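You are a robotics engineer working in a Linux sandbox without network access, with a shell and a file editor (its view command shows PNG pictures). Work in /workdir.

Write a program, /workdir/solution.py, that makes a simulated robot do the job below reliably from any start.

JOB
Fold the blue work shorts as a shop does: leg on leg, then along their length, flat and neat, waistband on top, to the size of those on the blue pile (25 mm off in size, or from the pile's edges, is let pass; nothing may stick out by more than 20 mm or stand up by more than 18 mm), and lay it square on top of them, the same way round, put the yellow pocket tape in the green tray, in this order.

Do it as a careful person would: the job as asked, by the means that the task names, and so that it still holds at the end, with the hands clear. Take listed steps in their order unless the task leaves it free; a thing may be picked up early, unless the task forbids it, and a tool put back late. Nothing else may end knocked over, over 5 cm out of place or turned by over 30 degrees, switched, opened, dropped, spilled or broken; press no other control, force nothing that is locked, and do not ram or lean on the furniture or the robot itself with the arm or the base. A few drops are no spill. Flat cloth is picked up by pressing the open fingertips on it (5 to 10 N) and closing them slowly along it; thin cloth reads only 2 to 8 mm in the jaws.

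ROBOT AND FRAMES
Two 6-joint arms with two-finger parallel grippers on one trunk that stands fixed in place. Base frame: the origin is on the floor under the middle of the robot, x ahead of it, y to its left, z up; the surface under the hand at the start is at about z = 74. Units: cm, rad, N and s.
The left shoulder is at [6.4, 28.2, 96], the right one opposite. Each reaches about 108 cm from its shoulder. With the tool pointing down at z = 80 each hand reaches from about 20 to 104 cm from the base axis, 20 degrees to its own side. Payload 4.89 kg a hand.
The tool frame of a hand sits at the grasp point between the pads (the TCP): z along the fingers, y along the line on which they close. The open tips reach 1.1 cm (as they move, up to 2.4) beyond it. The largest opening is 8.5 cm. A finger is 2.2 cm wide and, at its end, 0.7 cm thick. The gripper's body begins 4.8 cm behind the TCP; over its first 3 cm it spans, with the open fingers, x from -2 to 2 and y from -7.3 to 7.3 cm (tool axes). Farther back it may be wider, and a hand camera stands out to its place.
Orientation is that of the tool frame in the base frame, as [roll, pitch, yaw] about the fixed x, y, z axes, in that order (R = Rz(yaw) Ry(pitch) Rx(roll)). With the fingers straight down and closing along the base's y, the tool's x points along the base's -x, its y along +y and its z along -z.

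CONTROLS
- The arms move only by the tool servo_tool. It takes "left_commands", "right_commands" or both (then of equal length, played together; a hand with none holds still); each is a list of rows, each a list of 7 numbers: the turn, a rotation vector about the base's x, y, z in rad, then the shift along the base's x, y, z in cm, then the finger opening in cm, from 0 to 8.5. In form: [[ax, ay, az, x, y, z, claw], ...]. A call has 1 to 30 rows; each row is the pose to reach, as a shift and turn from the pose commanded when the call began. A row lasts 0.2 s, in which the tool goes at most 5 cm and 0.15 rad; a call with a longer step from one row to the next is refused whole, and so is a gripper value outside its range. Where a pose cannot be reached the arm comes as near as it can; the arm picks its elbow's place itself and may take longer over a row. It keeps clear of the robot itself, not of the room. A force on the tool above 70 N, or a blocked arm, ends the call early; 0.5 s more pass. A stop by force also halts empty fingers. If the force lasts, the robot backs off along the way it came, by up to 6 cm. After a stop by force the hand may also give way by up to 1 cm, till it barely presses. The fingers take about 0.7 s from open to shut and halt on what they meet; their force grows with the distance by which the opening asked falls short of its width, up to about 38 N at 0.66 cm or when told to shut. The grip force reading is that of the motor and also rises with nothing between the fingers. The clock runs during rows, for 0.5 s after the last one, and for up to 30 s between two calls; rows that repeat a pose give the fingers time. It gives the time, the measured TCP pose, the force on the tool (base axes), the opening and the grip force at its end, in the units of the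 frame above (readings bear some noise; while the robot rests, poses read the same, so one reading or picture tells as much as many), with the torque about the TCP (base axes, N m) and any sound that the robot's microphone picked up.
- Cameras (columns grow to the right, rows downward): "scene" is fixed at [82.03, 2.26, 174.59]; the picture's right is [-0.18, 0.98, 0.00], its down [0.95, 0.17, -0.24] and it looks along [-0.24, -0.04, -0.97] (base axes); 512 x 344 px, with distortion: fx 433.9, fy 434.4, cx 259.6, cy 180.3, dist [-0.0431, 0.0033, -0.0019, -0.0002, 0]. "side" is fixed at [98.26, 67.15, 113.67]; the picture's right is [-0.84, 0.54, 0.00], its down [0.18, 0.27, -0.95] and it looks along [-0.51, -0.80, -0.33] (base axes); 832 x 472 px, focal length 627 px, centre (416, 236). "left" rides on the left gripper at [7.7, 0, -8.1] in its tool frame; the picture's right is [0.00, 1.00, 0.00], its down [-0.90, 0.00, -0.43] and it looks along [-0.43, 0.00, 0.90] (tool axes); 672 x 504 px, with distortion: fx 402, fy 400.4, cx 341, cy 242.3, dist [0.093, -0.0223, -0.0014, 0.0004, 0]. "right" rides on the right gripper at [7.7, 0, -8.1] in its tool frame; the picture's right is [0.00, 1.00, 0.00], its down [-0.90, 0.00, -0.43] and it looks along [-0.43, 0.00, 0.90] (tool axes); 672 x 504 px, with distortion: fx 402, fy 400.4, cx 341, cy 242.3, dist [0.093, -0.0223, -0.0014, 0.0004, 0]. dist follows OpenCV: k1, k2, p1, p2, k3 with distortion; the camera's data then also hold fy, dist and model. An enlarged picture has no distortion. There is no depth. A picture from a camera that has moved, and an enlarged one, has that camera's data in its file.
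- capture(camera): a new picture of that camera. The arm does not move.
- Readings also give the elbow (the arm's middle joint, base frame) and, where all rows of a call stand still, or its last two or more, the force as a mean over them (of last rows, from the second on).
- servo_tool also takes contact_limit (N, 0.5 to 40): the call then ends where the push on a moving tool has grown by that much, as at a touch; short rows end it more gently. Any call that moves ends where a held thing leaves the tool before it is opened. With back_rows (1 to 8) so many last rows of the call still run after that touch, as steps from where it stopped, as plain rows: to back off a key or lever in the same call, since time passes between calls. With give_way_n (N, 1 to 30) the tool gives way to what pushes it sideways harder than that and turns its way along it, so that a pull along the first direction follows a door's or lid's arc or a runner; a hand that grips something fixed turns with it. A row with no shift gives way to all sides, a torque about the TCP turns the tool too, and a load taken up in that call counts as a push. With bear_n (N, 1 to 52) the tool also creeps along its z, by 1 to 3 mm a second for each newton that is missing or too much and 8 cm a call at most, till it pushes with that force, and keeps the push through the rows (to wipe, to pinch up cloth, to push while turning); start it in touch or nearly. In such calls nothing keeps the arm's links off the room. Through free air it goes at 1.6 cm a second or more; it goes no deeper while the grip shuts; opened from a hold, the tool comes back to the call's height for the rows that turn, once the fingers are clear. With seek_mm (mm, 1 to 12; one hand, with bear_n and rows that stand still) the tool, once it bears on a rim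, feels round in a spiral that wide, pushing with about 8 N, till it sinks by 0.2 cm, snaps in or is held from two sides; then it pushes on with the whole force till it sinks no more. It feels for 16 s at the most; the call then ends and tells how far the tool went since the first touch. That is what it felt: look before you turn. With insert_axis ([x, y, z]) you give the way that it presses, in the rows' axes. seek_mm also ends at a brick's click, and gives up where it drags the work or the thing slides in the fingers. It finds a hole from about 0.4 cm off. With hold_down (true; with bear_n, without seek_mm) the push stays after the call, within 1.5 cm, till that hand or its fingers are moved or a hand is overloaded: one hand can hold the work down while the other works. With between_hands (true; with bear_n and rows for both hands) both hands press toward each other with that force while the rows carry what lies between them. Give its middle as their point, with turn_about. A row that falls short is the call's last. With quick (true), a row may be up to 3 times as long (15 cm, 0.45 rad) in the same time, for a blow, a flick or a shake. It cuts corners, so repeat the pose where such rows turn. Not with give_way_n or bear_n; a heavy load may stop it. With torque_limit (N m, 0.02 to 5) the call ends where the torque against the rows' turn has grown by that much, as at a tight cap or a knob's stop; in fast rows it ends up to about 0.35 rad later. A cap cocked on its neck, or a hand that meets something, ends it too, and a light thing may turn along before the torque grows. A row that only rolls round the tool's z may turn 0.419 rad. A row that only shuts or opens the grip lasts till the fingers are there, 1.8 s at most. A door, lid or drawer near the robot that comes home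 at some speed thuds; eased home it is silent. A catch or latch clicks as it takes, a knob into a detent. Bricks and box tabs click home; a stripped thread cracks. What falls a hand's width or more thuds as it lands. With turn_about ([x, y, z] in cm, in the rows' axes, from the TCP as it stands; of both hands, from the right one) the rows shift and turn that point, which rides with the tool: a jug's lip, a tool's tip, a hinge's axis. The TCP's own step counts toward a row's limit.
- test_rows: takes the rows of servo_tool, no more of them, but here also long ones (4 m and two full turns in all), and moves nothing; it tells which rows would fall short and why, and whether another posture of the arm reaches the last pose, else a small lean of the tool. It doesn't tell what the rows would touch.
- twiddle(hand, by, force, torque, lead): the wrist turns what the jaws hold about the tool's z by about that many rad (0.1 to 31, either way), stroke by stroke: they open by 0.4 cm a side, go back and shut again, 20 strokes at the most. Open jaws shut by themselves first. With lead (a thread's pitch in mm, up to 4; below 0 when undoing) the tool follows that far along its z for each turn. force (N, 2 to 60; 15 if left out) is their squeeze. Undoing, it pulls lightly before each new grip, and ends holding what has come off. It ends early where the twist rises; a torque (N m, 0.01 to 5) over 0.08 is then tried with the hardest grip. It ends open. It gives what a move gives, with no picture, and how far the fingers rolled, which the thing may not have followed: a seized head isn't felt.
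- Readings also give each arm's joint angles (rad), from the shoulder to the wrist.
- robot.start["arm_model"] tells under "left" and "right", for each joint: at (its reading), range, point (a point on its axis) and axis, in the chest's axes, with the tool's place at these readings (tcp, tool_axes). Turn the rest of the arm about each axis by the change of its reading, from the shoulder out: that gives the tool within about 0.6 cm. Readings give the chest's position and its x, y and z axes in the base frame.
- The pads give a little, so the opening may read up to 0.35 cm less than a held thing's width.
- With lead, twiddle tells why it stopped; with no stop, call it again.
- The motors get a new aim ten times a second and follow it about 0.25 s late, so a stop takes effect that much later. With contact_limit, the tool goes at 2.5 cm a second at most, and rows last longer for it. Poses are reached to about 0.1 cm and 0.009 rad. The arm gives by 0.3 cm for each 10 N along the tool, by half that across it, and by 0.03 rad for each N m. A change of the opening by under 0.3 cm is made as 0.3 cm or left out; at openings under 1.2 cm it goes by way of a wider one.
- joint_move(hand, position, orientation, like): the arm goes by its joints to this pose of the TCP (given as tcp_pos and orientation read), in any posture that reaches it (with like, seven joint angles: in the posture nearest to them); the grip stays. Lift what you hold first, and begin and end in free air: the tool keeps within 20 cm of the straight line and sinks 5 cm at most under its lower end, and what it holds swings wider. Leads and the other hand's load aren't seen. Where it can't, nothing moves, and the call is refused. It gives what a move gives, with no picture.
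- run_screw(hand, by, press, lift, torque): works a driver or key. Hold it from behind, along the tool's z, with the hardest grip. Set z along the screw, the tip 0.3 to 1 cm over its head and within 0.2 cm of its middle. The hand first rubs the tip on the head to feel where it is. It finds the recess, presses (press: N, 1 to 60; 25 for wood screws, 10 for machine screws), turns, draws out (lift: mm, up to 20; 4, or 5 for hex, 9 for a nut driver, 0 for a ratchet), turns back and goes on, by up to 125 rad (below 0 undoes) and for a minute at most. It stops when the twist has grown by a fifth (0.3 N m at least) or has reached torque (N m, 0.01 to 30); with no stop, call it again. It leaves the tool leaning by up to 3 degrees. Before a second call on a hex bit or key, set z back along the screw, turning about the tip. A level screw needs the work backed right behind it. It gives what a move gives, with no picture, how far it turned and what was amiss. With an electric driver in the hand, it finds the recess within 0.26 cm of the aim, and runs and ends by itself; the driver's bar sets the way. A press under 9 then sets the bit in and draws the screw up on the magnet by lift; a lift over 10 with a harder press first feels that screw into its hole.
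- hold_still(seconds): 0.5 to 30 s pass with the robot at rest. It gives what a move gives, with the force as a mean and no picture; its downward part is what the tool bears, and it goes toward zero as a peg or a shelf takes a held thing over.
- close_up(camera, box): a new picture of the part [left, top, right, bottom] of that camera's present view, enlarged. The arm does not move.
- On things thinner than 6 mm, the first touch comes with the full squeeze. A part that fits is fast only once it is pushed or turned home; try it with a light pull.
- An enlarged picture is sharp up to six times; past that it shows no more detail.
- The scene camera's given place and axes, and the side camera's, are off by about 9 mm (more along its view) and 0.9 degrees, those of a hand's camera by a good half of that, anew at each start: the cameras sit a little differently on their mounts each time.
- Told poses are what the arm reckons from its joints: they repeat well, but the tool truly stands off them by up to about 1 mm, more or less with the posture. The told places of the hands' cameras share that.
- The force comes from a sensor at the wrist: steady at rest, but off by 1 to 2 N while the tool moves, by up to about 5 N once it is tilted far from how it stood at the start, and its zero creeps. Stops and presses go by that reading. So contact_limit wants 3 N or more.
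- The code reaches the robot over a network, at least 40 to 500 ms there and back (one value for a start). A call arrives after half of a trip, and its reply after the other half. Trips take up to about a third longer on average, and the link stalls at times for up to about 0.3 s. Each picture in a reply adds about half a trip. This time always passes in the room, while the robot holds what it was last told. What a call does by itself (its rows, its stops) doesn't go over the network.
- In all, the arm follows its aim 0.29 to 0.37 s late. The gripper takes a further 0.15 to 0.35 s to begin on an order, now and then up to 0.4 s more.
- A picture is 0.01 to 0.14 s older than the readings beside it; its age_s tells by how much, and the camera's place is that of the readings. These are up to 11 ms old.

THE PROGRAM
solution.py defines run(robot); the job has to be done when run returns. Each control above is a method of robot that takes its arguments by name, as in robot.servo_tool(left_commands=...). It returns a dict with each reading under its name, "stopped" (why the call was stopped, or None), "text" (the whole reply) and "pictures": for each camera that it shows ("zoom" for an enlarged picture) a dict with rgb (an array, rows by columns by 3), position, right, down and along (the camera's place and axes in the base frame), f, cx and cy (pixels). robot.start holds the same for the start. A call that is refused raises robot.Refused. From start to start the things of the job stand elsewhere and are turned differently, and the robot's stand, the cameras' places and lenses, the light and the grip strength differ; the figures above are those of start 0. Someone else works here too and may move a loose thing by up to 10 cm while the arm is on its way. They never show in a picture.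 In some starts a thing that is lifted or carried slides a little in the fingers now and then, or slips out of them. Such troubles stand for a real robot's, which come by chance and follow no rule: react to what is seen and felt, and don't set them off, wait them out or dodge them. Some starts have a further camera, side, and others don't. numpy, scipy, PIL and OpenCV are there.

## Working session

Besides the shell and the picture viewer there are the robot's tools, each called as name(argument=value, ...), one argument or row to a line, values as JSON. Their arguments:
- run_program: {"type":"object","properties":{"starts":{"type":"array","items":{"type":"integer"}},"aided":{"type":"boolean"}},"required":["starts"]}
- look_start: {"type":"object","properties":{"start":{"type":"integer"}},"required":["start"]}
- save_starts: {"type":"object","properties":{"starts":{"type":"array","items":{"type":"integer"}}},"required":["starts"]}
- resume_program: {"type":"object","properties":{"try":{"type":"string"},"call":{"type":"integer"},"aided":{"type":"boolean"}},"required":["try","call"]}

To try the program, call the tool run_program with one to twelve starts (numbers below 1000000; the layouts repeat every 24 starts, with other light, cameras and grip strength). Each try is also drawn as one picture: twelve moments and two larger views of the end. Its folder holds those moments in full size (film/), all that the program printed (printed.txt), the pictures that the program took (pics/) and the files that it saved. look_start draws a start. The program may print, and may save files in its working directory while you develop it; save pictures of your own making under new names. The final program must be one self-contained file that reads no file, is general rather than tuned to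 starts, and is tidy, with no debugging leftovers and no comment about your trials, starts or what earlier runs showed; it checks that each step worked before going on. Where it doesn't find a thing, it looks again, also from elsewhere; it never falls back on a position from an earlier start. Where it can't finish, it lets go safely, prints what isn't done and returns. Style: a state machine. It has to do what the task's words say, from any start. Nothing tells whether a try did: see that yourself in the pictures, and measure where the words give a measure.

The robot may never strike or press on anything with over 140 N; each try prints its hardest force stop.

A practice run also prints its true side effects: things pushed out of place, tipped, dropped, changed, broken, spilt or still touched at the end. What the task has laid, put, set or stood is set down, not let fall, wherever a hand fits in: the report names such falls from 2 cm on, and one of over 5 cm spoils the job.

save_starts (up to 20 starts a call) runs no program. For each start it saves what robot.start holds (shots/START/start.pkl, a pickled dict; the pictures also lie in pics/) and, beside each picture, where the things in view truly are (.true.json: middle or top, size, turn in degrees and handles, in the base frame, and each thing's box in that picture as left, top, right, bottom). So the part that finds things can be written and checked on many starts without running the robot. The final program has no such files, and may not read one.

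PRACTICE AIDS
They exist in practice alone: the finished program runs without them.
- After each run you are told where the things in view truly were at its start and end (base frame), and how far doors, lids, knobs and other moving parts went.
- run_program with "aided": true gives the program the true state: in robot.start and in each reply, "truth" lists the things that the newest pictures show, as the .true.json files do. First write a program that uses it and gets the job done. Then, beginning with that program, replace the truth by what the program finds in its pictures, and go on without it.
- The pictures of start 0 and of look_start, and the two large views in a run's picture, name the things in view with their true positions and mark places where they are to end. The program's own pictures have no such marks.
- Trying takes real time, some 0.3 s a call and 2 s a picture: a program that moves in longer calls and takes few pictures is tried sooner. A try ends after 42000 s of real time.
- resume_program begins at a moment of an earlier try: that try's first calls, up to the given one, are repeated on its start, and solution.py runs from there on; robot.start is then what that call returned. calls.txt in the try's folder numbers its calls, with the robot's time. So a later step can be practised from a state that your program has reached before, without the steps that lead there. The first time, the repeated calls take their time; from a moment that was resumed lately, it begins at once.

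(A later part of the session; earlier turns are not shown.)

```bash
cd /workdir; sed -n 1,420p dev/job.py
```

```text
# ---------------------------------------------------------------- the table

class Scene:
    """What is known of the table and of the things on it, and where there is room."""

    def __init__(self, arm):
        self.arm = arm
        self.table = self.pile = self.tray = self.tape = None

    def take_stock(self, pics):
        """Tells whether the pictures show all the things."""
        self.pile = find_pile(pics, self.table)
        self.tray = first(find_tray(pic, self.table) for pic in pics[::-1])
        self.tape = first(find_tape(pic, self.table) for pic in pics[::-1])
        return all((self.pile, self.tray, self.tape))

    def pile_mask(self):
        return Grid.fill(self.pile.place(PILE_OUTLINE))

    def tray_mask(self):
        return Grid.fill(self.tray.place(TRAY_OUTLINE))

    def shorts(self, pics):
        views = [TopView(pic, TABLE_Z + 0.7, self.table.mask) for pic in pics]
        inside = self.table.clearance(Grid.XY)
        cloth = Grid.morph(cloth_in(views) & (inside > 0.5) & ~Grid.morph(self.pile_mask(), cv2.MORPH_DILATE, 2.0), cv2.MORPH_CLOSE, 0.5)
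        parts = Grid.blobs(np.where(inside < 2.5, Grid.morph(cloth, cv2.MORPH_OPEN, 1.25), Grid.morph(cloth, cv2.MORPH_OPEN, 0.5)), 100.0)
        return Shorts(views, parts[0]) if parts else None

    def loose_mask(self):
        return self.tray_mask() | (np.linalg.norm(Grid.XY - self.tape.origin, axis=2) < 3.5)

    def from_things(self, xy):
        """How far a point lies from the pile, the tray and the tape."""
        return float(Grid.outside(self.pile_mask() | self.loose_mask())(xy))

    def room_to_pinch(self, xy):
        return self.table.clearance(xy) > 2.0 and self.from_things(xy) > 4.5

    def parking_place(self, shorts):
        """Free table within both hands' reach, as far to the pile's side as can be."""
        places = Grid.XY[::2, ::2].reshape(-1, 2)
        free = (self.table.clearance(places) > 5.0) & (Grid.outside(self.pile_mask() | self.tray_mask())(places) > 7.0)
        free &= shorts.outside(places) > 8.0
        for arm in self.arm.values():
            free &= np.linalg.norm(places - arm.base[:2], axis=1) < 89.0
        return places[free][np.argmin(places[free] @ (self.table.across + 0.5 * self.table.inward))] if free.any() else None

    def best_frame(self, yaws, lies, sweeps, reaches, liking):
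        """The frame in which cloth lies on free table, sweeps over no thing and is within the hands' reach."""
        origins = Grid.XY[::8, ::8].reshape(-1, 2)
        origins = origins[(self.table.clearance(origins) > 2.0) & (origins[:, 0] < 106.0)]
        pile, loose = (Grid.morph(mask, cv2.MORPH_DILATE, 2.5) for mask in (self.pile_mask(), self.loose_mask()))
        off_table, fragile = self.table.clearance(Grid.XY) < 1.0, np.where(loose, 2.0, 0.1 * pile)
        best = (np.inf,)
        for yaw in yaws:
            frame = Frame((0.0, 0.0), yaw)
            cost = liking(origins, yaw) + 400.0 * Grid.read(fragile, origins[:, None] + frame.place(sweeps)).mean(1)
            for points, weight in lies:
                places = origins[:, None] + frame.place(points)
                cost += weight * Grid.read(off_table, places).mean(1) + 3.0 * max(weight, 40.0) * Grid.read(pile | loose, places).mean(1)
            for hand, point, limit, weight in reaches:
                over = np.linalg.norm(origins + frame.place(point) - self.arm[hand].base[:2], axis=1) - limit
                cost += weight * (np.maximum(over, 0.0) + 0.08 * np.maximum(over + 10.0, 0.0))
            best = min(best, (cost.min(), yaw, *origins[np.argmin(cost)]))
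        return Frame(best[2:], best[1])

    def place_to_spread(self):
        """At the middle of the edge that the hands hold, with the cloth ahead of it."""
        shape = patch((0.0, 38.0), (-28.0, 28.0), 9)
        ends = [(h, (ahead, -half * SIDE[h]), limit, 3.0) for h in HANDS for ahead, half, limit in ((0.0, 26.0, 93.0), (30.0, 17.0, 101.0))]
        return self.best_frame(self.table.yaw + np.arange(-15.0, 46.0, 15.0), [(shape, 150.0), (patch((-2.5, 0.0), (-26.0, 26.0), 2), 80.0)],
                               shape, ends, lambda o, yaw: 0.05 * (abs(yaw) + np.abs(o[:, 1])) + 0.3 * np.maximum(44.0 - o[:, 0], 0.0))

    def place_to_open_out(self):
        """At the middle of the waist, with the legs towards the robot."""
        def liking(origins, yaw):
            to_waist = np.linalg.norm(origins - self.arm["left" if yaw > -20.0 else "right"].base[:2], axis=1)
            return 0.1 * abs(yaw - 5.0) + 0.15 * np.maximum(80.0 - origins[:, 0], 0.0) + 2.0 * np.maximum(to_waist - 95.0, 0.0)

        return self.best_frame(np.arange(-45.0, 21.0, 5.0), [(patch((-33.0, 1.0), (-22.0, 22.0)), 200.0), (patch((-45.0, -33.0), (-22.0, 22.0)), 6.0)],
                               np.vstack([patch((-62.0, -26.0), (-28.0, 28.0), 12), patch((-26.0, 1.0), (-22.0, 22.0))]),
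                               [("left", (0.0, -16.0), 101.0, 3.0), ("right", (0.0, 16.0), 103.0, 3.0), ("right", (-26.0, 0.0), 92.0, 3.0)], liking)

    def place_to_double(self, waist_hand, droop):
        """At the waist's end of the fold, with the waist's hand on its own side of the other."""
        shape, side, trailing = along_outline(HALF_SHORTS, 3.0), SIDE[waist_hand], direction(90.0 + droop)
        hem = shape[:, 0] < -36.0

        def liking(origins, yaw):
            setting_out = origins + Frame((0.0, 0.0), yaw).place((-26.0, 2.0) + 50.0 * trailing)
            return 0.4 * abs(side * yaw - 5.0) + 0.15 * np.maximum(80.0 - origins[:, 0], 0.0) + 1.5 * np.maximum(37.0 - setting_out[:, 0], 0.0)

        return self.best_frame(side * np.arange(0.0, 56.0, 5.0), [(patch((-32.0, -22.0), (0.0, 29.0), 6), 300.0), (shape[~hem], 100.0), (shape[hem], 8.0)],
                               np.vstack([shape + trail * trailing for trail in (0.0, 10.0, 20.0)]),
                               [(waist_hand, (0.0, 0.0), 100.0, 3.0), (OTHER[waist_hand], (-SEAM, 2.0), 97.0, 3.0), ("right", (-27.0, 25.0), 94.0, 3.0)], liking)


# ---------------------------------------------------------------- handling

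Pinch = namedtuple("Pinch", "cost yaw pose")


class Hands:
    """The handling steps that the job is made of."""

    CLEAR_Z = TABLE_Z + 14.0
    NEAREST = 34.0
    LEAST_GAP = -3.5

    def __init__(self, body):
        self.body, self.arm = body, body.arm
        self.twist = {h: -90.0 for h in HANDS}
        self.misses = 0

    @staticmethod
    def aside(hand):
        return Pose(np.array([44.0, 46.0 * SIDE[hand], 116.0]), DOWN, WIDE)

    def above(self, hand, pose, height):
        """The pose raised, and drawn in as far as the reach asks."""
        pos = pose.pos + height * UP
        inward = at(unit((self.arm[hand].base - pos)[:2]), 0.0)
        for _ in range(12):
            if not self.arm[hand].reaches(pos, pose.rot):
                pos = pos + inward
        return pose._replace(pos=pos)

    def travel(self, goals, move=None):
        """Free hands go to the goals clear of the table; an idle hand makes way."""
        move = move or self.body.move()
        for idle in set(HANDS) - set(goals) - set(self.holding()):
            if self.body.gap({**goals, idle: move.end(idle)}) < 8.0:
                goals = {**goals, idle: self.aside(idle)}
        ends = {h: move.end(h) for h in HANDS}
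        apart = np.array([0.0, 7.0 if self.body.gap(ends) < 2.0 else 0.0, 0.0])
        low = {h: self.above(h, ends[h]._replace(pos=ends[h].pos + SIDE[h] * apart), self.CLEAR_Z - ends[h].pos[2])
               for h in goals if ends[h].pos[2] < self.CLEAR_Z - 2.0}
        if low:
            move.to(low, step=6.0)
        wound = {h: Pose(None, turn(move.end(h).rot[:, 2], -self.arm[h].roll(move.end(h))) @ move.end(h).rot) for h, goal in goals.items()
                 if abs(self.arm[h].roll(goal) - self.arm[h].roll(move.end(h))) > 140.0}
        return (move.to(wound, step=12.0) if wound else move).to(goals, step=10.0)

    def look(self, goals):
        self.travel(goals).wait(goals, 1).run()
        return [self.body.capture(hand) for hand in goals]

    def look_at(self, places, distance):
        """Pictures of a place for each hand, taken together where the arms leave each other room."""
        goals = {h: self.body.viewpoint(h, xy, distance) for h, xy in places.items()}
        if len(goals) == 2 and self.body.gap(goals) < 0.0:
            return [self.look({h: goal})[0] for h, goal in goals.items()]
        return self.look(goals)

    def look_over(self, centre, distance):
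        return self.look({h: self.body.viewpoint(h, centre + (0.0, 15.0 * SIDE[h]), distance, 0.0) for h in HANDS})

    # -- the tape

    def tape_pose(self, hand, xy, yaw, z):
        """Fingers round the tape, closing across the heading yaw."""
        arm, pos = self.arm[hand], at(xy, z)
        yaw = arm.azimuth(pos) + wrap(yaw - arm.azimuth(pos), 180.0)
        return first(Pose(pos, rot) for rot in (tool(yaw, tilt, arm.azimuth(pos)) for tilt in range(0, 31, 5)) if arm.reaches(pos, rot))

    def take_tape(self, hand, xy, yaw):
        pose = self.tape_pose(hand, xy, yaw, TAPE_GRIP_Z)
        if not pose:
            raise Trouble("the tape is out of reach")
        self.travel({hand: self.above(hand, pose, 9.0)._replace(grip=WIDE)}).to({hand: self.above(hand, pose, 4.5)}, step=3.0).run()
        self.body.move().to({hand: pose}, step=1.0).run(contact_limit=8.0)
        self.body.move().to({hand: Pose(grip=3.8)}).run()
        self.check_tape(hand)

    def has_tape(self, hand):
        return self.body.aim[hand].grip == 3.8 and self.body.opening(hand) > 4.3

    def check_tape(self, hand):
        if not self.has_tape(hand):
            raise Trouble("the tape is not in the fingers")

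    def carry_tape(self, hand, corners_of_way, yaw, things):
        """Carries the tape just over the table, rising only over the things in its way, given as (mask, height)."""
        way = [self.body.pos(hand)[:2], *corners_of_way]
        route = np.vstack([line_between(p, q, 4.0)[1:] for p, q in zip(way, way[1:])])
        heights = np.max([np.clip(10.0 - Grid.outside(mask)(np.vstack([way[:1], route])), 1.4, height) for mask, height in things], axis=0)
        move = self.body.move().shift([hand], heights[0] * UP, step=3.0)
        for xy, height in zip(route, heights[1:]):
            pose = self.tape_pose(hand, xy, yaw, TAPE_GRIP_Z + height)
            if not pose:
                raise Trouble("the tape's way is out of reach")
            move.to({hand: pose}, step=6.0)
        return move

    def set_tape_down(self, hand):
        """Lowers the tape till it touches, then opens."""
        for _ in range(3):
            self.body.move().to({hand: Pose(at(self.body.pos(hand), TAPE_GRIP_Z - 0.1))}, step=0.6).play(contact_limit=4.0)
            if self.body.pos(hand)[2] < TAPE_GRIP_Z + 0.6:
                break
        self.body.move().shift([hand], 0.1 * UP, grip=self.body.opening(hand) + 1.4).wait([hand], 3).shift([hand], 6.0 * UP, step=3.0).run()

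    # -- pinching cloth

    def pinch_options(self, hand, xy, yaw, slack=0, height=0.0, opening=4.5, leans=(0,)):
        """Open fingertips on the cloth at xy, closing across the heading yaw or nearly so."""
        arm, options = self.arm[hand], []
        azimuth, reach = arm.azimuth(xy), finger_reach(opening)
        for change, least in product(range(-slack, slack + 1, 15), leans):
            turned = azimuth + wrap(yaw + change - azimuth, 180.0)
            for tilt in range(least, 51, 5):
                sin, cos = np.sin(np.radians(tilt)), np.cos(np.radians(tilt))
                pose = Pose(at(xy - (reach - 1.0) * sin * direction(turned), TABLE_Z + height + 0.6 + reach * cos + 0.9 * abs(sin)),
                            tool(turned, tilt), opening)
                if arm.reaches(pose.pos, pose.rot):
                    options.append(Pinch(abs(tilt) + 0.4 * abs(change), turned, pose))
                    break
        return sorted(options, key=lambda option: option.cost)

    def pinch_pair(self, places, **manner):
        """The most upright pinches at two places and headings that leave room between the arms, with their cost."""
        options = [self.pinch_options(h, *places[h], **manner)[:5] for h in HANDS]
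        rated = [(self.body.gap({"left": left.pose, "right": right.pose}), left, right) for left, right in product(*options)]
        return min(((left.cost + right.cost + 8.0 * max(-gap, 0.0), {"left": left, "right": right})
                    for gap, left, right in rated if gap > self.LEAST_GAP), key=lambda r: r[0], default=(np.inf, None))

    def note_twist(self, pinches):
        """Notes how the pinching hands stand to the line between both hands."""
        left, right = (pinches[h].pose.tip if h in pinches else self.tips()[h] for h in HANDS)
        self.twist.update({h: pinch.yaw - heading(left - right) for h, pinch in pinches.items()})

    def pinch(self, pinches, ease=0.0):
        """Pinches the cloth up; if a hand misses, the pinching hands let go again."""
        poses = {h: pinch.pose for h, pinch in pinches.items()}
        self.note_twist(pinches)
        self.misses += 1
        move = self.travel({h: self.above(h, pose, 11.0) for h, pose in poses.items()})
        move.to({h: self.above(h, pose, 2.5) for h, pose in poses.items()}, step=4.3).to(poses, rows=2).run()
        self.body.move().wait(poses, 3).wait(poses, 6, grip=0.0).wait(poses, 3).run(bear_n=7.0)
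        middle = np.mean([pose.pos for pose in poses.values()], axis=0)
        self.body.move().to({h: self.above(h, pose._replace(pos=pose.pos + ease * unit(middle - pose.pos), grip=0.0), 4.0)
                             for h, pose in poses.items()}, step=2.0).run()
        if not set(poses) <= set(self.holding()):
            self.let_go(self.body.move().to({h: Pose(pose.pos + 0.5 * UP) for h, pose in poses.items()}), poses).run()
            raise Trouble("a pinch missed the cloth")
        self.misses = 0

    def holding(self):
        return [h for h in HANDS if self.body.aim[h].grip == 0.0 and self.body.opening(h) > 0.09]

    def check_holds(self, hands=HANDS):
        if not set(hands) <= set(self.holding()):
            raise Trouble("the cloth slipped out")

    def let_go(self, move, hands, opening=3.0):
        """Opens, and draws the fingers back along themselves."""
        move.wait(hands, 2, grip=opening).wait(hands, 3)
        return move.to({h: Pose(move.end(h).pos - 5.0 * move.end(h).rot[:, 2]) for h in hands}, step=2.5)

    def unpinch(self, move):
        """Opens both hands while they bear on the table, which smooths the pinched pleats out again."""
        move.shift(HANDS, -0.3 * UP).run()
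        self.body.move().wait(HANDS, 2).wait(HANDS, 5, grip=5.5).wait(HANDS, 2).run(bear_n=4.0)
        self.body.move().to({h: Pose(self.body.pos(h) - 5.0 * self.body.rot(h)[:, 2]) for h in HANDS}, step=2.5).run()

    def pat(self, hand, places, yaw, height):
        """Presses the open fingertips down to that height at each place within reach."""
        pats = [option.pose for xy in places for option in self.pinch_options(hand, xy, yaw, 30, height - 0.6)[:1]]
        move = self.travel({hand: self.above(hand, pats[0], 8.0)})
        for pose in pats:
            raised = {hand: self.above(hand, pose, 3.6)}
            move.to(raised, step=8.0).wait([hand], 1).to({hand: pose}).wait([hand], 1).to(raised)
        move.run()

    # -- carrying cloth

    def tips(self):
        return {h: Pose(self.body.pos(h), self.body.rot(h)).tip for h in HANDS}

    def span(self):
        return dist(*self.tips().values())

    def held_at(self, hand, tip, yaw, lean=np.eye(3)):
        """The pose of a hand that holds cloth, turned with it as far as the wrist allows."""
        azimuth = self.arm[hand].azimuth(tip)
        return self.arm[hand].leaning(tip, lean @ tool(azimuth + np.clip(wrap(yaw - azimuth), -145.0, 145.0)))

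    def held_near(self, hand, xy, height, yaw):
        """The goal of one hand that holds cloth at that height over xy, or as near to it as the arm reaches."""
        nearer = (mix(xy, self.arm[hand].base[:2], share) for share in np.arange(0.0, 0.5, 0.03))
        pose = first(self.held_at(hand, at(place, TABLE_Z + height), yaw) for place in nearer)
        if not pose:
            raise Trouble("the arm cannot hold the cloth there")
        return {hand: pose}

    def pair(self, tips, roll=0.0):
        """Both hands with their fingertips there and rolled ahead round the line between them, or None if out of reach."""
        line, found = unit(tips["left"] - tips["right"]), None
        slope = np.degrees(np.arcsin(line[2]))
        for apart in range(0, 31, 6):
            poses = {h: self.held_at(h, tips[h], heading(line) + self.twist[h],
                                     turn(-line, roll) @ turn(np.cross(line, UP), slope - SIDE[h] * apart)) for h in HANDS}
            if not all(poses.values()):
                break
            found = poses
            if self.body.gap(poses) > -1.5:
                break
        return found

    def abreast(self, frame, ahead, span, height, roll=0.0):
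        return self.pair({h: at(frame.place((ahead, -SIDE[h] * span / 2)), TABLE_Z + height) for h in HANDS}, roll)

    def lift(self, move, height):
        """Raises both hands' fingertips straight up."""
        return move.to({h: self.arm[h].leaning(move.end(h).tip + height * UP, move.end(h).rot) or self.above(h, move.end(h), height) for h in HANDS})

    def carry(self, move, goals, step=5.0):
        """Takes both hands to the goals with an easy start and stop, keeping the cloth between them taut."""
        if not goals:
            raise Trouble("the arms cannot hold the cloth there")
        starts = {h: move.end(h) for h in HANDS}
        spins = {h: Rotation.from_matrix(goals[h].rot @ starts[h].rot.T).as_rotvec() for h in HANDS}
        middles = [(p["left"].tip + p["right"].tip) / 2 for p in (starts, goals)]
        lines = [p["left"].tip - p["right"].tip for p in (starts, goals)]
        rows = max(max(dist(starts[h].tip, goals[h].tip) / step, np.linalg.norm(spins[h]) / (0.035 * step)) for h in HANDS)
        for s in np.linspace(0.0, 1.0, int(1.5 * rows) + 3)[1:-1]:
            s = s * s * (3 - 2 * s)
            half = unit(mix(*lines, s)) * mix(*np.linalg.norm(lines, axis=1), s) / 2
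            poses = {h: self.arm[h].leaning(mix(*middles, s) + SIDE[h] * half, Rotation.from_rotvec(s * spins[h]).as_matrix() @ starts[h].rot)
                     for h in HANDS}
            if all(poses.values()):
                move.to(poses, step=12.0)
        return move.to(goals, step=12.0)

    def tighten(self, most):
        """Draws the hands apart till the cloth is taut; returns the span."""
        self.check_holds()
        tips = self.tips()
        half = unit(tips["left"] - tips["right"]) * max(most - self.span(), 1.0) / 2
        self.body.move().to({h: Pose(self.body.pos(h) + SIDE[h] * half) for h in HANDS}, step=1.0).play(contact_limit=4.0)
        self.check_holds()
        return self.span()

    def drape(self, ends, drag, depth, run, roll=0.0):
        """Poses that lay hanging cloth down by drawing it along the heading drag till the fingertips are at ends.

        The hands go well ahead just as the hem touches down, so that it trails and does not tuck under.
        """
        way = at(direction(drag), 0.0)
        drop = {h: depth + ends[h] @ way - min(end @ way for end in ends.values()) for h in HANDS}
        sunk = np.array([-4.0, 0.0, 8.0, max(drop.values())])
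        behind = np.array([run - depth - 4.0, run - depth, min(run - depth, 4.0), 0.0])
        gone = np.r_[0.0, np.cumsum(np.hypot(np.diff(sunk), np.diff(sunk - behind)))]
        stages = np.r_[0.0, np.linspace(gone[1], gone[-1], int(gone[-1] / 4.6) + 1)]
        path = []
        for down, lag in zip(np.interp(stages, gone, sunk), np.interp(stages, gone, behind)):
            rise = {h: max(drop[h] - down, 0.0) for h in HANDS}
            path.append(self.pair({h: ends[h] + (rise[h] + 1.5) * UP - (rise[h] + lag) * way for h in HANDS},
                                  roll * max(3.0 * down / sunk[-1] - 2.0, 0.0)))
        return path + [self.pair(ends, roll)]

    def longest_drape(self, ends, drag, depth, longest, roll=0.0):
        """The drape with the longest run that the arms can make."""
        for run, share in product(np.arange(longest, depth / 2, -3.0), (1.0, 0.5)):
            path = self.drape(ends, drag, depth, run, share * roll)
            if all(path) and all(p.tip[0] > self.NEAREST for p in path[0].values()) and min(map(self.body.gap, path[::-2])) > self.LEAST_GAP:
                return path
        return None

    def follow(self, move, path, step=7.0):
        if not (path and all(path)):
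            raise Trouble("the arms cannot lay the cloth there")
        for poses in path:
            move.to(poses, step=step)
        return move


# ---------------------------------------------------------------- the job

class State(Enum):
    SURVEY = auto()
    CALIBRATE = auto()
    PARK_TAPE = auto()
    INSPECT = auto()
    LIFT_HEAP = auto()
    TAKE_TAIL = auto()
    REGRIP = auto()
    SPREAD = auto()
    OPEN_OUT = auto()
    LEG_ON_LEG = auto()
    CHECK_LEGS = auto()
    FOLD = auto()
    STACK = auto()
    CHECK_STACK = auto()
    UNSTACK = auto()
    PRESS = auto()
    STOW_TAPE = auto()
    CHECK_TAPE = auto()
    DONE = auto()
    GIVE_UP = auto()


class Job:
    """The state machine: each state is the method of its name and returns the next state."""

    MOST_VISITS = 20
    MOST_STACKINGS = 4
    LOOKOUTS = ((46.0, 27.0, 128.0, 0.0, -12.0), (58.0, 27.0, 134.0, 0.0, 18.0), (50.0, 48.0, 130.0, 25.0, 10.0), (72.0, 20.0, 130.0, 0.0, 25.0))
    SPREAD_HEIGHT = 41.0
    DROOP = 36.0
    FOLD_AT = 26.8
    INSET = 2.5
    FLING = ((-1.5, 30.0), (-8.0, 30.0), (-17.0, 31.0), (-7.5, 32.0), (0.0, 25.0), (0.0, 13.0), (0.0, 8.0))
    PATS = ((2.0, 4.0), (2.0, 13.5), (2.0, 23.0), (9.0, 24.0), (14.0, 26.0), (18.0, 26.0), (18.0, 16.0), (13.0, 13.0), (8.0, 3.5), (14.0, 3.5),
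            (19.5, 3.5), (25.0, 3.5), (25.0, 10.0), (25.0, 15.5))

    def __init__(self, robot):
```

```bash
cd /workdir; sed -n 420,830p dev/job.py
```

```text
    def __init__(self, robot):
        self.body = Body(robot)
        self.hands = Hands(self.body)
        self.scene = Scene(self.body.arm)
        self.visits = Counter()
        self.undone = ["fold the shorts and lay them on the pile", "put the tape in the tray"]
        self.overview = []
        self.pressed = False
        self.where = self.shorts = self.waist = self.seam = self.laid = self.doubled = None

    def run(self):
        state = State.SURVEY
        while state not in (State.DONE, State.GIVE_UP):
            self.visits[state] += 1
            try:
                state = self.step(state) if self.visits[state] <= self.MOST_VISITS else State.GIVE_UP
            except (Trouble, self.body.robot.Refused) as trouble:
                print(f"{state.name}: {trouble}")
                state = self.after_trouble(state)
        if state is State.GIVE_UP:
            self.put_down()
        for task in self.undone:
            print("Not done:", task)

    def step(self, state):
        return getattr(self, state.name.lower())()

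    def after_trouble(self, state):
        held = self.hands.holding()
        if held:
            return State.SPREAD if len(held) == 2 else State.TAKE_TAIL
        if state in (State.SURVEY, State.CALIBRATE, State.PARK_TAPE, State.UNSTACK, State.STOW_TAPE, State.CHECK_TAPE):
            return state
        if state in (State.CHECK_LEGS, State.FOLD):
            return State.CHECK_LEGS
        return State.CHECK_STACK if state in (State.CHECK_STACK, State.PRESS) else State.INSPECT

    def put_down(self):
        """Sets down whatever the hands hold and raises them."""
        try:
            self.drop_tape()
            held = self.hands.holding()
            if held:
                self.body.move().to({h: Pose(at(self.body.pos(h), TABLE_Z + 8.0)) for h in held}, step=2.0).play(contact_limit=6.0)
                self.hands.let_go(self.body.move(), held).play()
            self.hands.travel({h: Pose(np.array([46.0, 30.0 * SIDE[h], 115.0]), DOWN, WIDE) for h in HANDS}).play()
        except (Trouble, self.body.robot.Refused) as trouble:
            print("While letting go:", trouble)

    # -- finding the things

    def survey(self):
        pics, self.body.mounting = [], {}
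        for x, y, z, yaw, tilt in self.LOOKOUTS:
            pics += self.hands.look({h: Pose(np.array([x, SIDE[h] * y, z]), tool(SIDE[h] * yaw, tilt), WIDE) for h in HANDS})
            if len(pics) > 2:
                self.scene.table = Table([TopView(pic) for pic in pics])
                self.shorts = self.scene.take_stock(pics) and self.scene.shorts(pics)
                if self.shorts:
                    self.overview, self.where = pics, self.shorts.middle
                    return State.CALIBRATE
        raise Trouble("not all the things are in view")

    def calibrate(self):
        """Each hand's camera sights one thing from several sides, which tells how it sits on its mount."""
        scene = self.scene
        things = sorted([(scene.tape, find_tape, TAPE_LABEL_Z), (scene.tray, find_tray, TRAY_MIDDLE_Z)], key=lambda t: -t[0].origin[1])
        marks, pics = dict(zip(HANDS, things)), []
        for distance, swing in ((50.0, -55.0), (32.0, 55.0)):
            goals = {h: self.body.viewpoint(h, mark.origin, distance, self.body.arm[h].azimuth(mark.origin) + SIDE[h] * swing)
                     for h, (mark, _, _) in marks.items()}
            pics += self.hands.look(goals) if self.body.gap(goals) > 0.0 else [self.hands.look({h: goals[h]})[0] for h in HANDS]
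        pics, errors = self.overview + pics, {}
        for hand, (_, find, z) in marks.items():
            seen = [(pic, find(pic, scene.table)) for pic in pics if pic["camera"] == hand]
            if seen[-1][1] and seen[-2][1]:
                error, miss = mounting_error([(pic, at(mark.origin, z)) for pic, mark in seen if mark])
                errors.update({hand: error} if miss < 0.5 else {})
        if len(errors) < 2 and self.visits[State.CALIBRATE] < 3:
            return State.SURVEY
        self.body.mounting = errors
        pics = [remounted(pic, errors.get(pic["camera"], np.zeros(6))) for pic in pics]
        scene.table = Table([TopView(pic) for pic in pics[:len(self.overview)]])
        return State.PARK_TAPE if scene.take_stock(pics) else State.SURVEY

    def see_tape(self, hand):
        """Looks for the tape from close by, then from farther off, then all over the table."""
        table = self.scene.table
        for place, distance in ((self.scene.tape.origin, 34.0), (self.scene.tape.origin, 60.0),
                                (table.middle + 25.0 * table.across, 70.0), (table.middle - 25.0 * table.across, 70.0)):
            pic, = self.hands.look_at({hand: place}, distance)
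            tape = find_tape(pic, table)
            if tape:
                self.scene.tape, self.scene.tray = tape, find_tray(pic, table) or self.scene.tray
                return tape.origin
        raise Trouble("the tape is not in view")

    def see_tray(self, hand):
        for distance in (36.0, 62.0):
            tray = find_tray(self.hands.look_at({hand: self.scene.tray.origin}, distance)[0], self.scene.table)
            if tray:
                self.scene.tray = tray
                return tray
        raise Trouble("the tray is not in view")

    # -- the tape

    def hand_for(self, *places):
        """The hand for which none of the places is very near or very far."""
        return min(HANDS, key=lambda h: max(abs(dist(place, self.body.arm[h].base[:2]) - 58.0) for place in places))

    def drop_tape(self):
        for hand in filter(self.hands.has_tape, HANDS):
            self.hands.set_tape_down(hand)

    def park_tape(self):
        """Moves the tape to the tray's side, out of the way of the shorts."""
        scene = self.scene
        self.drop_tape()
        place = scene.parking_place(self.shorts)
        if place is None or dist(place, scene.tape.origin) < 4.0 or self.visits[State.PARK_TAPE] > 4:
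            return State.INSPECT
        hand = self.hand_for(scene.tape.origin, place)
        start = self.see_tape(hand)
        bend = mix(start + ((place - start) @ scene.table.inward) * scene.table.inward, place, 0.25)
        self.hands.take_tape(hand, start, scene.table.yaw)
        way = [bend, place] if scene.table.clearance(bend) > 4.0 else [place]
        self.hands.carry_tape(hand, way, scene.table.yaw, [(scene.pile_mask() | scene.tray_mask(), 4.4), (self.shorts.mask, 10.0)]).run()
        self.hands.check_tape(hand)
        self.hands.set_tape_down(hand)
        scene.tape = Frame(place, 0.0)
        return State.INSPECT

    def stow_tape(self):
        scene = self.scene
        self.drop_tape()
        hand = self.hand_for(scene.tape.origin, scene.tray.origin)
        tray = self.see_tray(hand)
        self.hands.take_tape(hand, self.see_tape(hand), tray.yaw + 90.0)
        tray = scene.tray
        move = self.body.move().shift([hand], 4.2 * UP, step=2.5)
        goal = self.hands.tape_pose(hand, tray.origin, tray.yaw + 90.0, TAPE_GRIP_Z + 4.2)
        if not goal:
            raise Trouble("the tray is out of reach")
        move.to({hand: goal}, smooth=True).run()
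        self.hands.check_tape(hand)
        self.hands.set_tape_down(hand)
        scene.tape = tray
        return State.CHECK_TAPE

    def check_tape(self):
        hand = self.hand_for(self.scene.tray.origin)
        along, across = np.abs(self.scene.tray.local(self.see_tape(hand)))
        if along > 4.5 or across > 1.8:
            return State.STOW_TAPE
        self.undone.remove("put the tape in the tray")
        return State.DONE

    # -- opening the shorts out

    def inspect(self):
        """Looks at how the shorts lie and chooses the next step."""
        scene, table = self.scene, self.scene.table
        for distance in (60.0, 66.0, 72.0):
            pics = self.hands.look_over(self.where, distance)
            self.shorts = scene.shorts(pics)
            self.where = self.shorts.middle if self.shorts else table.middle + 15.0 * table.across
            if self.shorts and self.shorts.all_in_view(table):
                break
        if not self.shorts:
            return State.UNSTACK if self.visits[State.STACK] else State.SURVEY
        scene.tray = first(find_tray(pic, table) for pic in pics) or scene.tray
        tape = first(find_tape(pic, table) for pic in pics)
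        if tape and dist(tape.origin, scene.tape.origin) > 4.0:
            scene.tape = tape
            return State.PARK_TAPE
        self.waist = self.shorts.waist()
        if self.waist and self.waist.seam and self.laid is None:
            self.seam = self.waist.seam
            return State.LEG_ON_LEG
        if self.waist:
            return State.OPEN_OUT
        return State.REGRIP if self.shorts.area > 900.0 else State.LIFT_HEAP

    def next_try(self, options):
        """The best option, or after pinches that missed one of the next best."""
        return options[self.hands.misses % len(options)]

    def lift_heap(self):
        """One hand lifts the heap by a corner at its near side."""
        mask, inward = self.shorts.mask, self.scene.table.inward
        places = [(tip + 3.0 * way, way) for tip, way, angle in sorted(corners(mask, 5.0), key=lambda c: c[2] + 3.0 * c[0] @ inward)]
        places.append((Grid.XY.reshape(-1, 2)[np.argmax(Grid.depth(mask))], inward))
        options = [{hand: pinch} for xy, way in places if self.scene.room_to_pinch(xy) for hand in HANDS if hand == "left" or xy[1] < -20.0
                   for pinch in self.hands.pinch_options(hand, xy, heading(way), 45)[:1]]
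        if not options:
            return State.UNSTACK
        self.hands.pinch(self.next_try(options))
        return State.TAKE_TAIL

    def take_tail(self):
        """The holding hand trails the shorts across the table, and the other pinches a corner of their far end."""
        hands, holder = self.hands, first(self.hands.holding())
        if not holder:
            return State.INSPECT
        taker, side, frame = OTHER[holder], SIDE[holder], self.scene.place_to_spread()
        self.where = frame.place((16.0, 0.0))

        def hold(across, height):
            return hands.held_near(holder, frame.place((16.0, across * side)), height, frame.yaw)

        tip = hands.tips()[holder]
        clear = max(tip[2] - TABLE_Z, 33.6 if self.scene.from_things(tip[:2]) > 12.0 else 58.0)
        move = hands.travel({taker: hands.aside(taker)}) if hands.tips()[taker][1] * side > -35.0 else self.body.move()
        move.to(hands.held_near(holder, tip[:2], clear, frame.yaw), step=6.0).to(hold(22.0, 61.8), step=6.0).wait([holder], 2).to(hold(-25.0, 24.6), step=5.0)
        for across, height in ((4.0, 24.6), (-16.0, 12.0)):
            view = self.body.viewpoint(taker, frame.place((14.0, across * side)), 48.0)
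            hands.travel({taker: view}, move.to(hold(-33.0, height))).wait([taker], 1).run()
            hands.check_holds([holder])
            pinch, move = self.tail_pinch(taker, frame), self.body.move()
            if pinch and hands.misses < 4:
                hands.pinch({taker: pinch})
                hands.twist = {holder: -90.0, taker: pinch.yaw - frame.yaw - 90.0}
                return State.SPREAD
        hands.let_go(move.to(hold(-24.0, 2.0)), [holder]).run()
        return State.INSPECT

    def tail_pinch(self, hand, frame):
        """A pinch at the near corner of the end that trails on the table, the farther inside the more have missed."""
        tail = self.scene.shorts([self.body.capture(hand)])
        if not tail:
            return None
        line = Grid.outline(tail.mask)
        end = line[np.argmax(frame.local(line) @ (-0.93, -0.37 * SIDE[hand]))]
        way = inward_at(tail.mask, end)
        places = filter(self.scene.room_to_pinch, (end + inset * way for inset in np.arange(2.5 + self.hands.misses, 9.0)))
        return first(pinch for xy in places for pinch in self.hands.pinch_options(hand, xy, heading(way), 45))

    def regrip(self):
        """Takes two corners that are likely to bring the waistband into the open."""
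        shorts, laid, options = self.shorts, self.laid, []
        by_the_legs = laid is not None and shorts.outside(mix(*laid, 0.5)) > 2.5
        free = [corner for corner in corners(shorts.mask, 3.0) if self.scene.room_to_pinch(corner[0] + 3.0 * corner[1])]
        for one, two in combinations(free, 2):
            apart, sharp = dist(one[0], two[0]), -0.08 * (one[2] + two[2])
            fresh = [50.0 if laid is None else min(dist(corner[0], held) for held in laid) for corner in (one, two)]
            if apart < 22.0 or max(fresh) < 7.0:
                continue
            merit = sharp + (100.0 + min(fresh) if by_the_legs and apart < WAIST + 3.0 and min(fresh) > 20.0 else apart)
            for pair in ((one, two), (two, one)):
                cost, pinches = self.hands.pinch_pair({h: (tip + 3.0 * way, heading(way)) for h, (tip, way, _) in zip(HANDS, pair)}, slack=30)
                if pinches:
                    options.append((merit - 0.05 * cost - 0.03 * abs(wrap(heading(pair[0][0] - pair[1][0]) - 90.0)), pinches))
        if not options:
            return State.LIFT_HEAP
        self.hands.pinch(self.next_try(sorted(options, key=lambda option: -option[0]))[1], ease=1.0)
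        return State.SPREAD

    def spread(self):
        """Both hands stretch the shorts, swing them out and draw them back onto the table."""
        hands, height, table, frame = self.hands, self.SPREAD_HEIGHT, self.scene.table, self.scene.place_to_spread()
        self.where = frame.place((16.0, 0.0))

        def farthest(span):
            return first(ahead for ahead in np.arange(height + 5.0, -20.0, -1.0) if hands.abreast(frame, ahead + 2.0, span, height)
                         and (frame.place((ahead, 0.0)) - table.middle) @ table.inward < table.half[0] - 4.0) or 0.0

        hands.follow(self.body.move(), [hands.abreast(frame, farthest(68.0) - 22.0, min(hands.span(), 56.0), height, 25.0)], 6.0).run()
        span = hands.tighten(70.0) - 1.5
        move = hands.follow(self.body.move(), [hands.abreast(frame, farthest(span), span, height, 25.0)], 7.5)
        hands.follow(move, [hands.abreast(frame, 3.0, span, 3.1)], 5.5)
        hands.follow(move, [hands.abreast(frame, 0.0, span, 0.7)], 2.0)
        self.laid = [move.end(h).tip[:2] for h in HANDS]
        hands.unpinch(move)
        return State.INSPECT

    def open_out(self):
        """Both hands take the waistband and draw the shorts out flat, legs trailing."""
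        hands = self.hands
        (one, out_one), (two, out_two) = self.waist.grips
        for in_one, in_two in sorted(product((0.0, 0.12, 0.24), repeat=2), key=sum):
            places = [(mix(one, two, in_one) + out_one, heading(out_one) + 90.0), (mix(two, one, in_two) + out_two, heading(out_two) + 90.0)]
            _, pinches = min((hands.pinch_pair(dict(zip(HANDS, order)), slack=30) for order in (places, places[::-1])), key=lambda r: r[0])
            if pinches:
                break
        else:
            return State.REGRIP
        hands.pinch(pinches, ease=1.3)
        frame = self.scene.place_to_open_out()
        self.where, self.laid = frame.place((-22.0, 0.0)), None

        def path(span):
            return hands.longest_drape({h: at(frame.place((0.0, -SIDE[h] * span / 2)), TABLE_Z + 0.7) for h in HANDS}, frame.yaw, LENGTH - 3.0, 61.0)

        hands.carry(hands.lift(self.body.move(), 12.0), first(path(min(hands.span(), 28.0)) or []), 6.0).run()
        hands.unpinch(hands.follow(self.body.move(), path(hands.tighten(WAIST + 2.0) - 0.8)))
        return State.INSPECT

    # -- folding

    def leg_on_leg(self):
        """Lifted by both ends of the centre seam the shorts hang leg on leg, and are laid down so."""
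        hands, (top, crotch) = self.hands, self.seam
        yaw, span = heading(top - crotch), dist(top, crotch) + 0.3
        options = [(*hands.pinch_pair({h: (top, yaw), OTHER[h]: (crotch, yaw)}, leans=(-20, -10, 0, 10, 20)), h) for h in HANDS]
        for _, pinches, waist_hand in sorted((option for option in options if option[1]), key=lambda option: option[0] - 20.0 * SIDE[option[2]]):
            frame = self.scene.place_to_double(waist_hand, self.DROOP)
            ends = {waist_hand: at(frame.place((-3.2, 2.0)), TABLE_Z + 1.5), OTHER[waist_hand]: at(frame.place((-3.2 - span, 2.0)), TABLE_Z + 1.5)}
            hands.note_twist(pinches)
            path = hands.longest_drape(ends, frame.yaw + 90.0 - self.DROOP, 33.5, 50.0, 45.0 * SIDE[waist_hand])
            if path:
                break
        else:
            return State.OPEN_OUT if self.waist else State.INSPECT
        hands.pinch(pinches)
        self.doubled, self.where, self.laid = frame, frame.place((-23.0, 14.0)), [end[:2] for end in ends.values()]
        hands.carry(hands.lift(self.body.move(), 18.0), path[0]).wait(HANDS, 2).run()
        hands.check_holds()
        hands.let_go(hands.follow(self.body.move(), path[1:]), HANDS, 2.6).run()
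        return State.CHECK_LEGS

    def check_legs(self):
        scene = self.scene
        pics = self.hands.look_at({"left": self.where, "right": scene.pile.place(PILE_SIZE / 2)}, 54.0)
        scene.pile = find_pile(pics[1:], scene.table) or find_pile(pics, scene.table) or scene.pile
        self.shorts = scene.shorts(pics[:1])
        if not self.shorts:
            return State.INSPECT
        self.doubled = self.shorts.doubled(self.doubled)
        shape = self.doubled.place(HALF_SHORTS)
        covered, beyond = self.shorts.covers(shape, scene.table, 2.5), self.shorts.beyond(shape)
        if covered > 0.97 and beyond < 2.4:
            return State.FOLD
        return self.lay_legs_again() if covered > 0.75 and self.waist else State.INSPECT

    def lay_legs_again(self):
        """Doubled shorts are taken up again by their fold."""
        self.seam, self.waist = self.doubled.place([(-3.2, 2.4), (2.4 - RISE, 2.4)]), None
        return State.LEG_ON_LEG

    def fold(self):
        """Lifted by both ends of the line across them, the doubled shorts hang folded along their length."""
        frame = self.doubled
        width = 10.0 + self.shorts.edge(frame.place((-self.FOLD_AT, 10.0)), frame.b, 25.0)
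        _, pinches = self.hands.pinch_pair({h: (frame.place((-self.FOLD_AT, b)), frame.yaw + 90.0) for h, b in zip(HANDS, (self.INSET, width - self.INSET))},
                                           height=0.3, opening=6.0, leans=(-20, -10, 0, 10, 20))
        if not pinches:
            return self.lay_legs_again() if self.waist else State.INSPECT
        self.hands.pinch(pinches)
        return State.STACK

    def over_pile(self, ahead, height, span, roll=0.0, lead=0.0):
        """Both hands hold the fold that far over the pile, the right one ahead by lead."""
        pile = self.scene.pile
        places = (ahead, self.INSET + 0.4), (ahead + lead, self.INSET + 0.4 + np.sqrt(span ** 2 - lead ** 2))
        tips = {h: at(pile.place(ab), PILE_TOP + height) for h, ab in zip(HANDS, places)}
        return first(self.hands.pair(tips, share * roll) for share in (1.0, 0.7, 0.4, 0.0))

    def fling(self, reach, span):
        """Poses that swing the hanging shorts back and then out, and bring the hands down that far over the pile."""
        starts = list(filter(None, (self.over_pile(2.5, 19.0, span, roll, 2.0) for roll in (30.0, 15.0, 0.0))))
        shifts = np.array([at((reach - 2.5 + ahead) * self.scene.pile.a, height - 19.0) for ahead, height in self.FLING])
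        paths = [first(self.body.arm[h].leaning_path(start[h].tip + shifts, start[h].rot, 0.8) for start in starts) for h in HANDS]
        return [dict(zip(HANDS, poses)) for poses in zip(*paths)] if all(paths) else None

    def stack(self):
        """A short swing lays the waistband beyond the pile, from where the shorts are drawn back onto it."""
        hands, span = self.hands, self.hands.span()
        reach = first(ahead for ahead in np.arange(16.0, 5.0, -1.0) if self.fling(ahead, span))
        if not reach:
            raise Trouble("the pile is out of reach")
        swing = self.fling(reach, span)
        self.where, self.pressed = self.scene.pile.place((13.0, -15.0)), False
        hands.carry(hands.lift(self.body.move(), 22.0), swing[0], 4.0).wait(HANDS, 5).run()
        hands.check_holds()
        hands.follow(self.body.move(), swing[1:], 14.9).run()
        drawn = [self.over_pile(mix(2.5, reach - 3.0, s), mix(2.3, 7.5, s), span, mix(50.0, 30.0, s), 2.0 * s) for s in np.linspace(1.0, 0.0, 5)]
        hands.follow(self.body.move(), drawn + [self.over_pile(2.5, 1.3, span, 50.0)], 5.0).run()
        hands.check_holds()
        hands.let_go(self.body.move(), HANDS, 2.6).run()
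        return State.CHECK_STACK

    def check_stack(self):
        scene = self.scene
        view = self.body.viewpoint("right", scene.pile.place(PILE_SIZE / 2), 47.0 + 3.0 * (self.visits[State.CHECK_STACK] % 3))
        self.hands.travel({"left": self.hands.aside("left"), "right": view}).wait(HANDS, 1).run()
        fault = stack_fault(self.body.capture("right"), scene.pile, scene.table)
        if fault:
            print("CHECK_STACK:", fault)
            return State.UNSTACK if self.visits[State.STACK] < self.MOST_STACKINGS else State.GIVE_UP
        if not self.pressed:
            return State.PRESS
        self.undone.pop(0)
        return State.STOW_TAPE

    def unstack(self):
        """Takes badly laid shorts off the pile again."""
        pile = self.scene.pile
        self.hands.pinch(self.next_try([{"right": pinch} for ab in ((5.0, 20.0), (12.0, 12.0), (5.0, 5.0), (21.0, 10.0), (15.0, 24.0))
                                        for pinch in self.hands.pinch_options("right", pile.place(ab), pile.yaw, 45, PILE_TOP - TABLE_Z + 0.6)[:1]]))
        return State.TAKE_TAIL

    def press(self):
        """Pats the folds and edges flat."""
        pile, self.pressed = self.scene.pile, True
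        self.hands.pat("right", pile.place(self.PATS), pile.yaw, PILE_TOP - TABLE_Z + 0.7)
        return State.CHECK_STACK


def run(robot):
    Job(robot).run()
```

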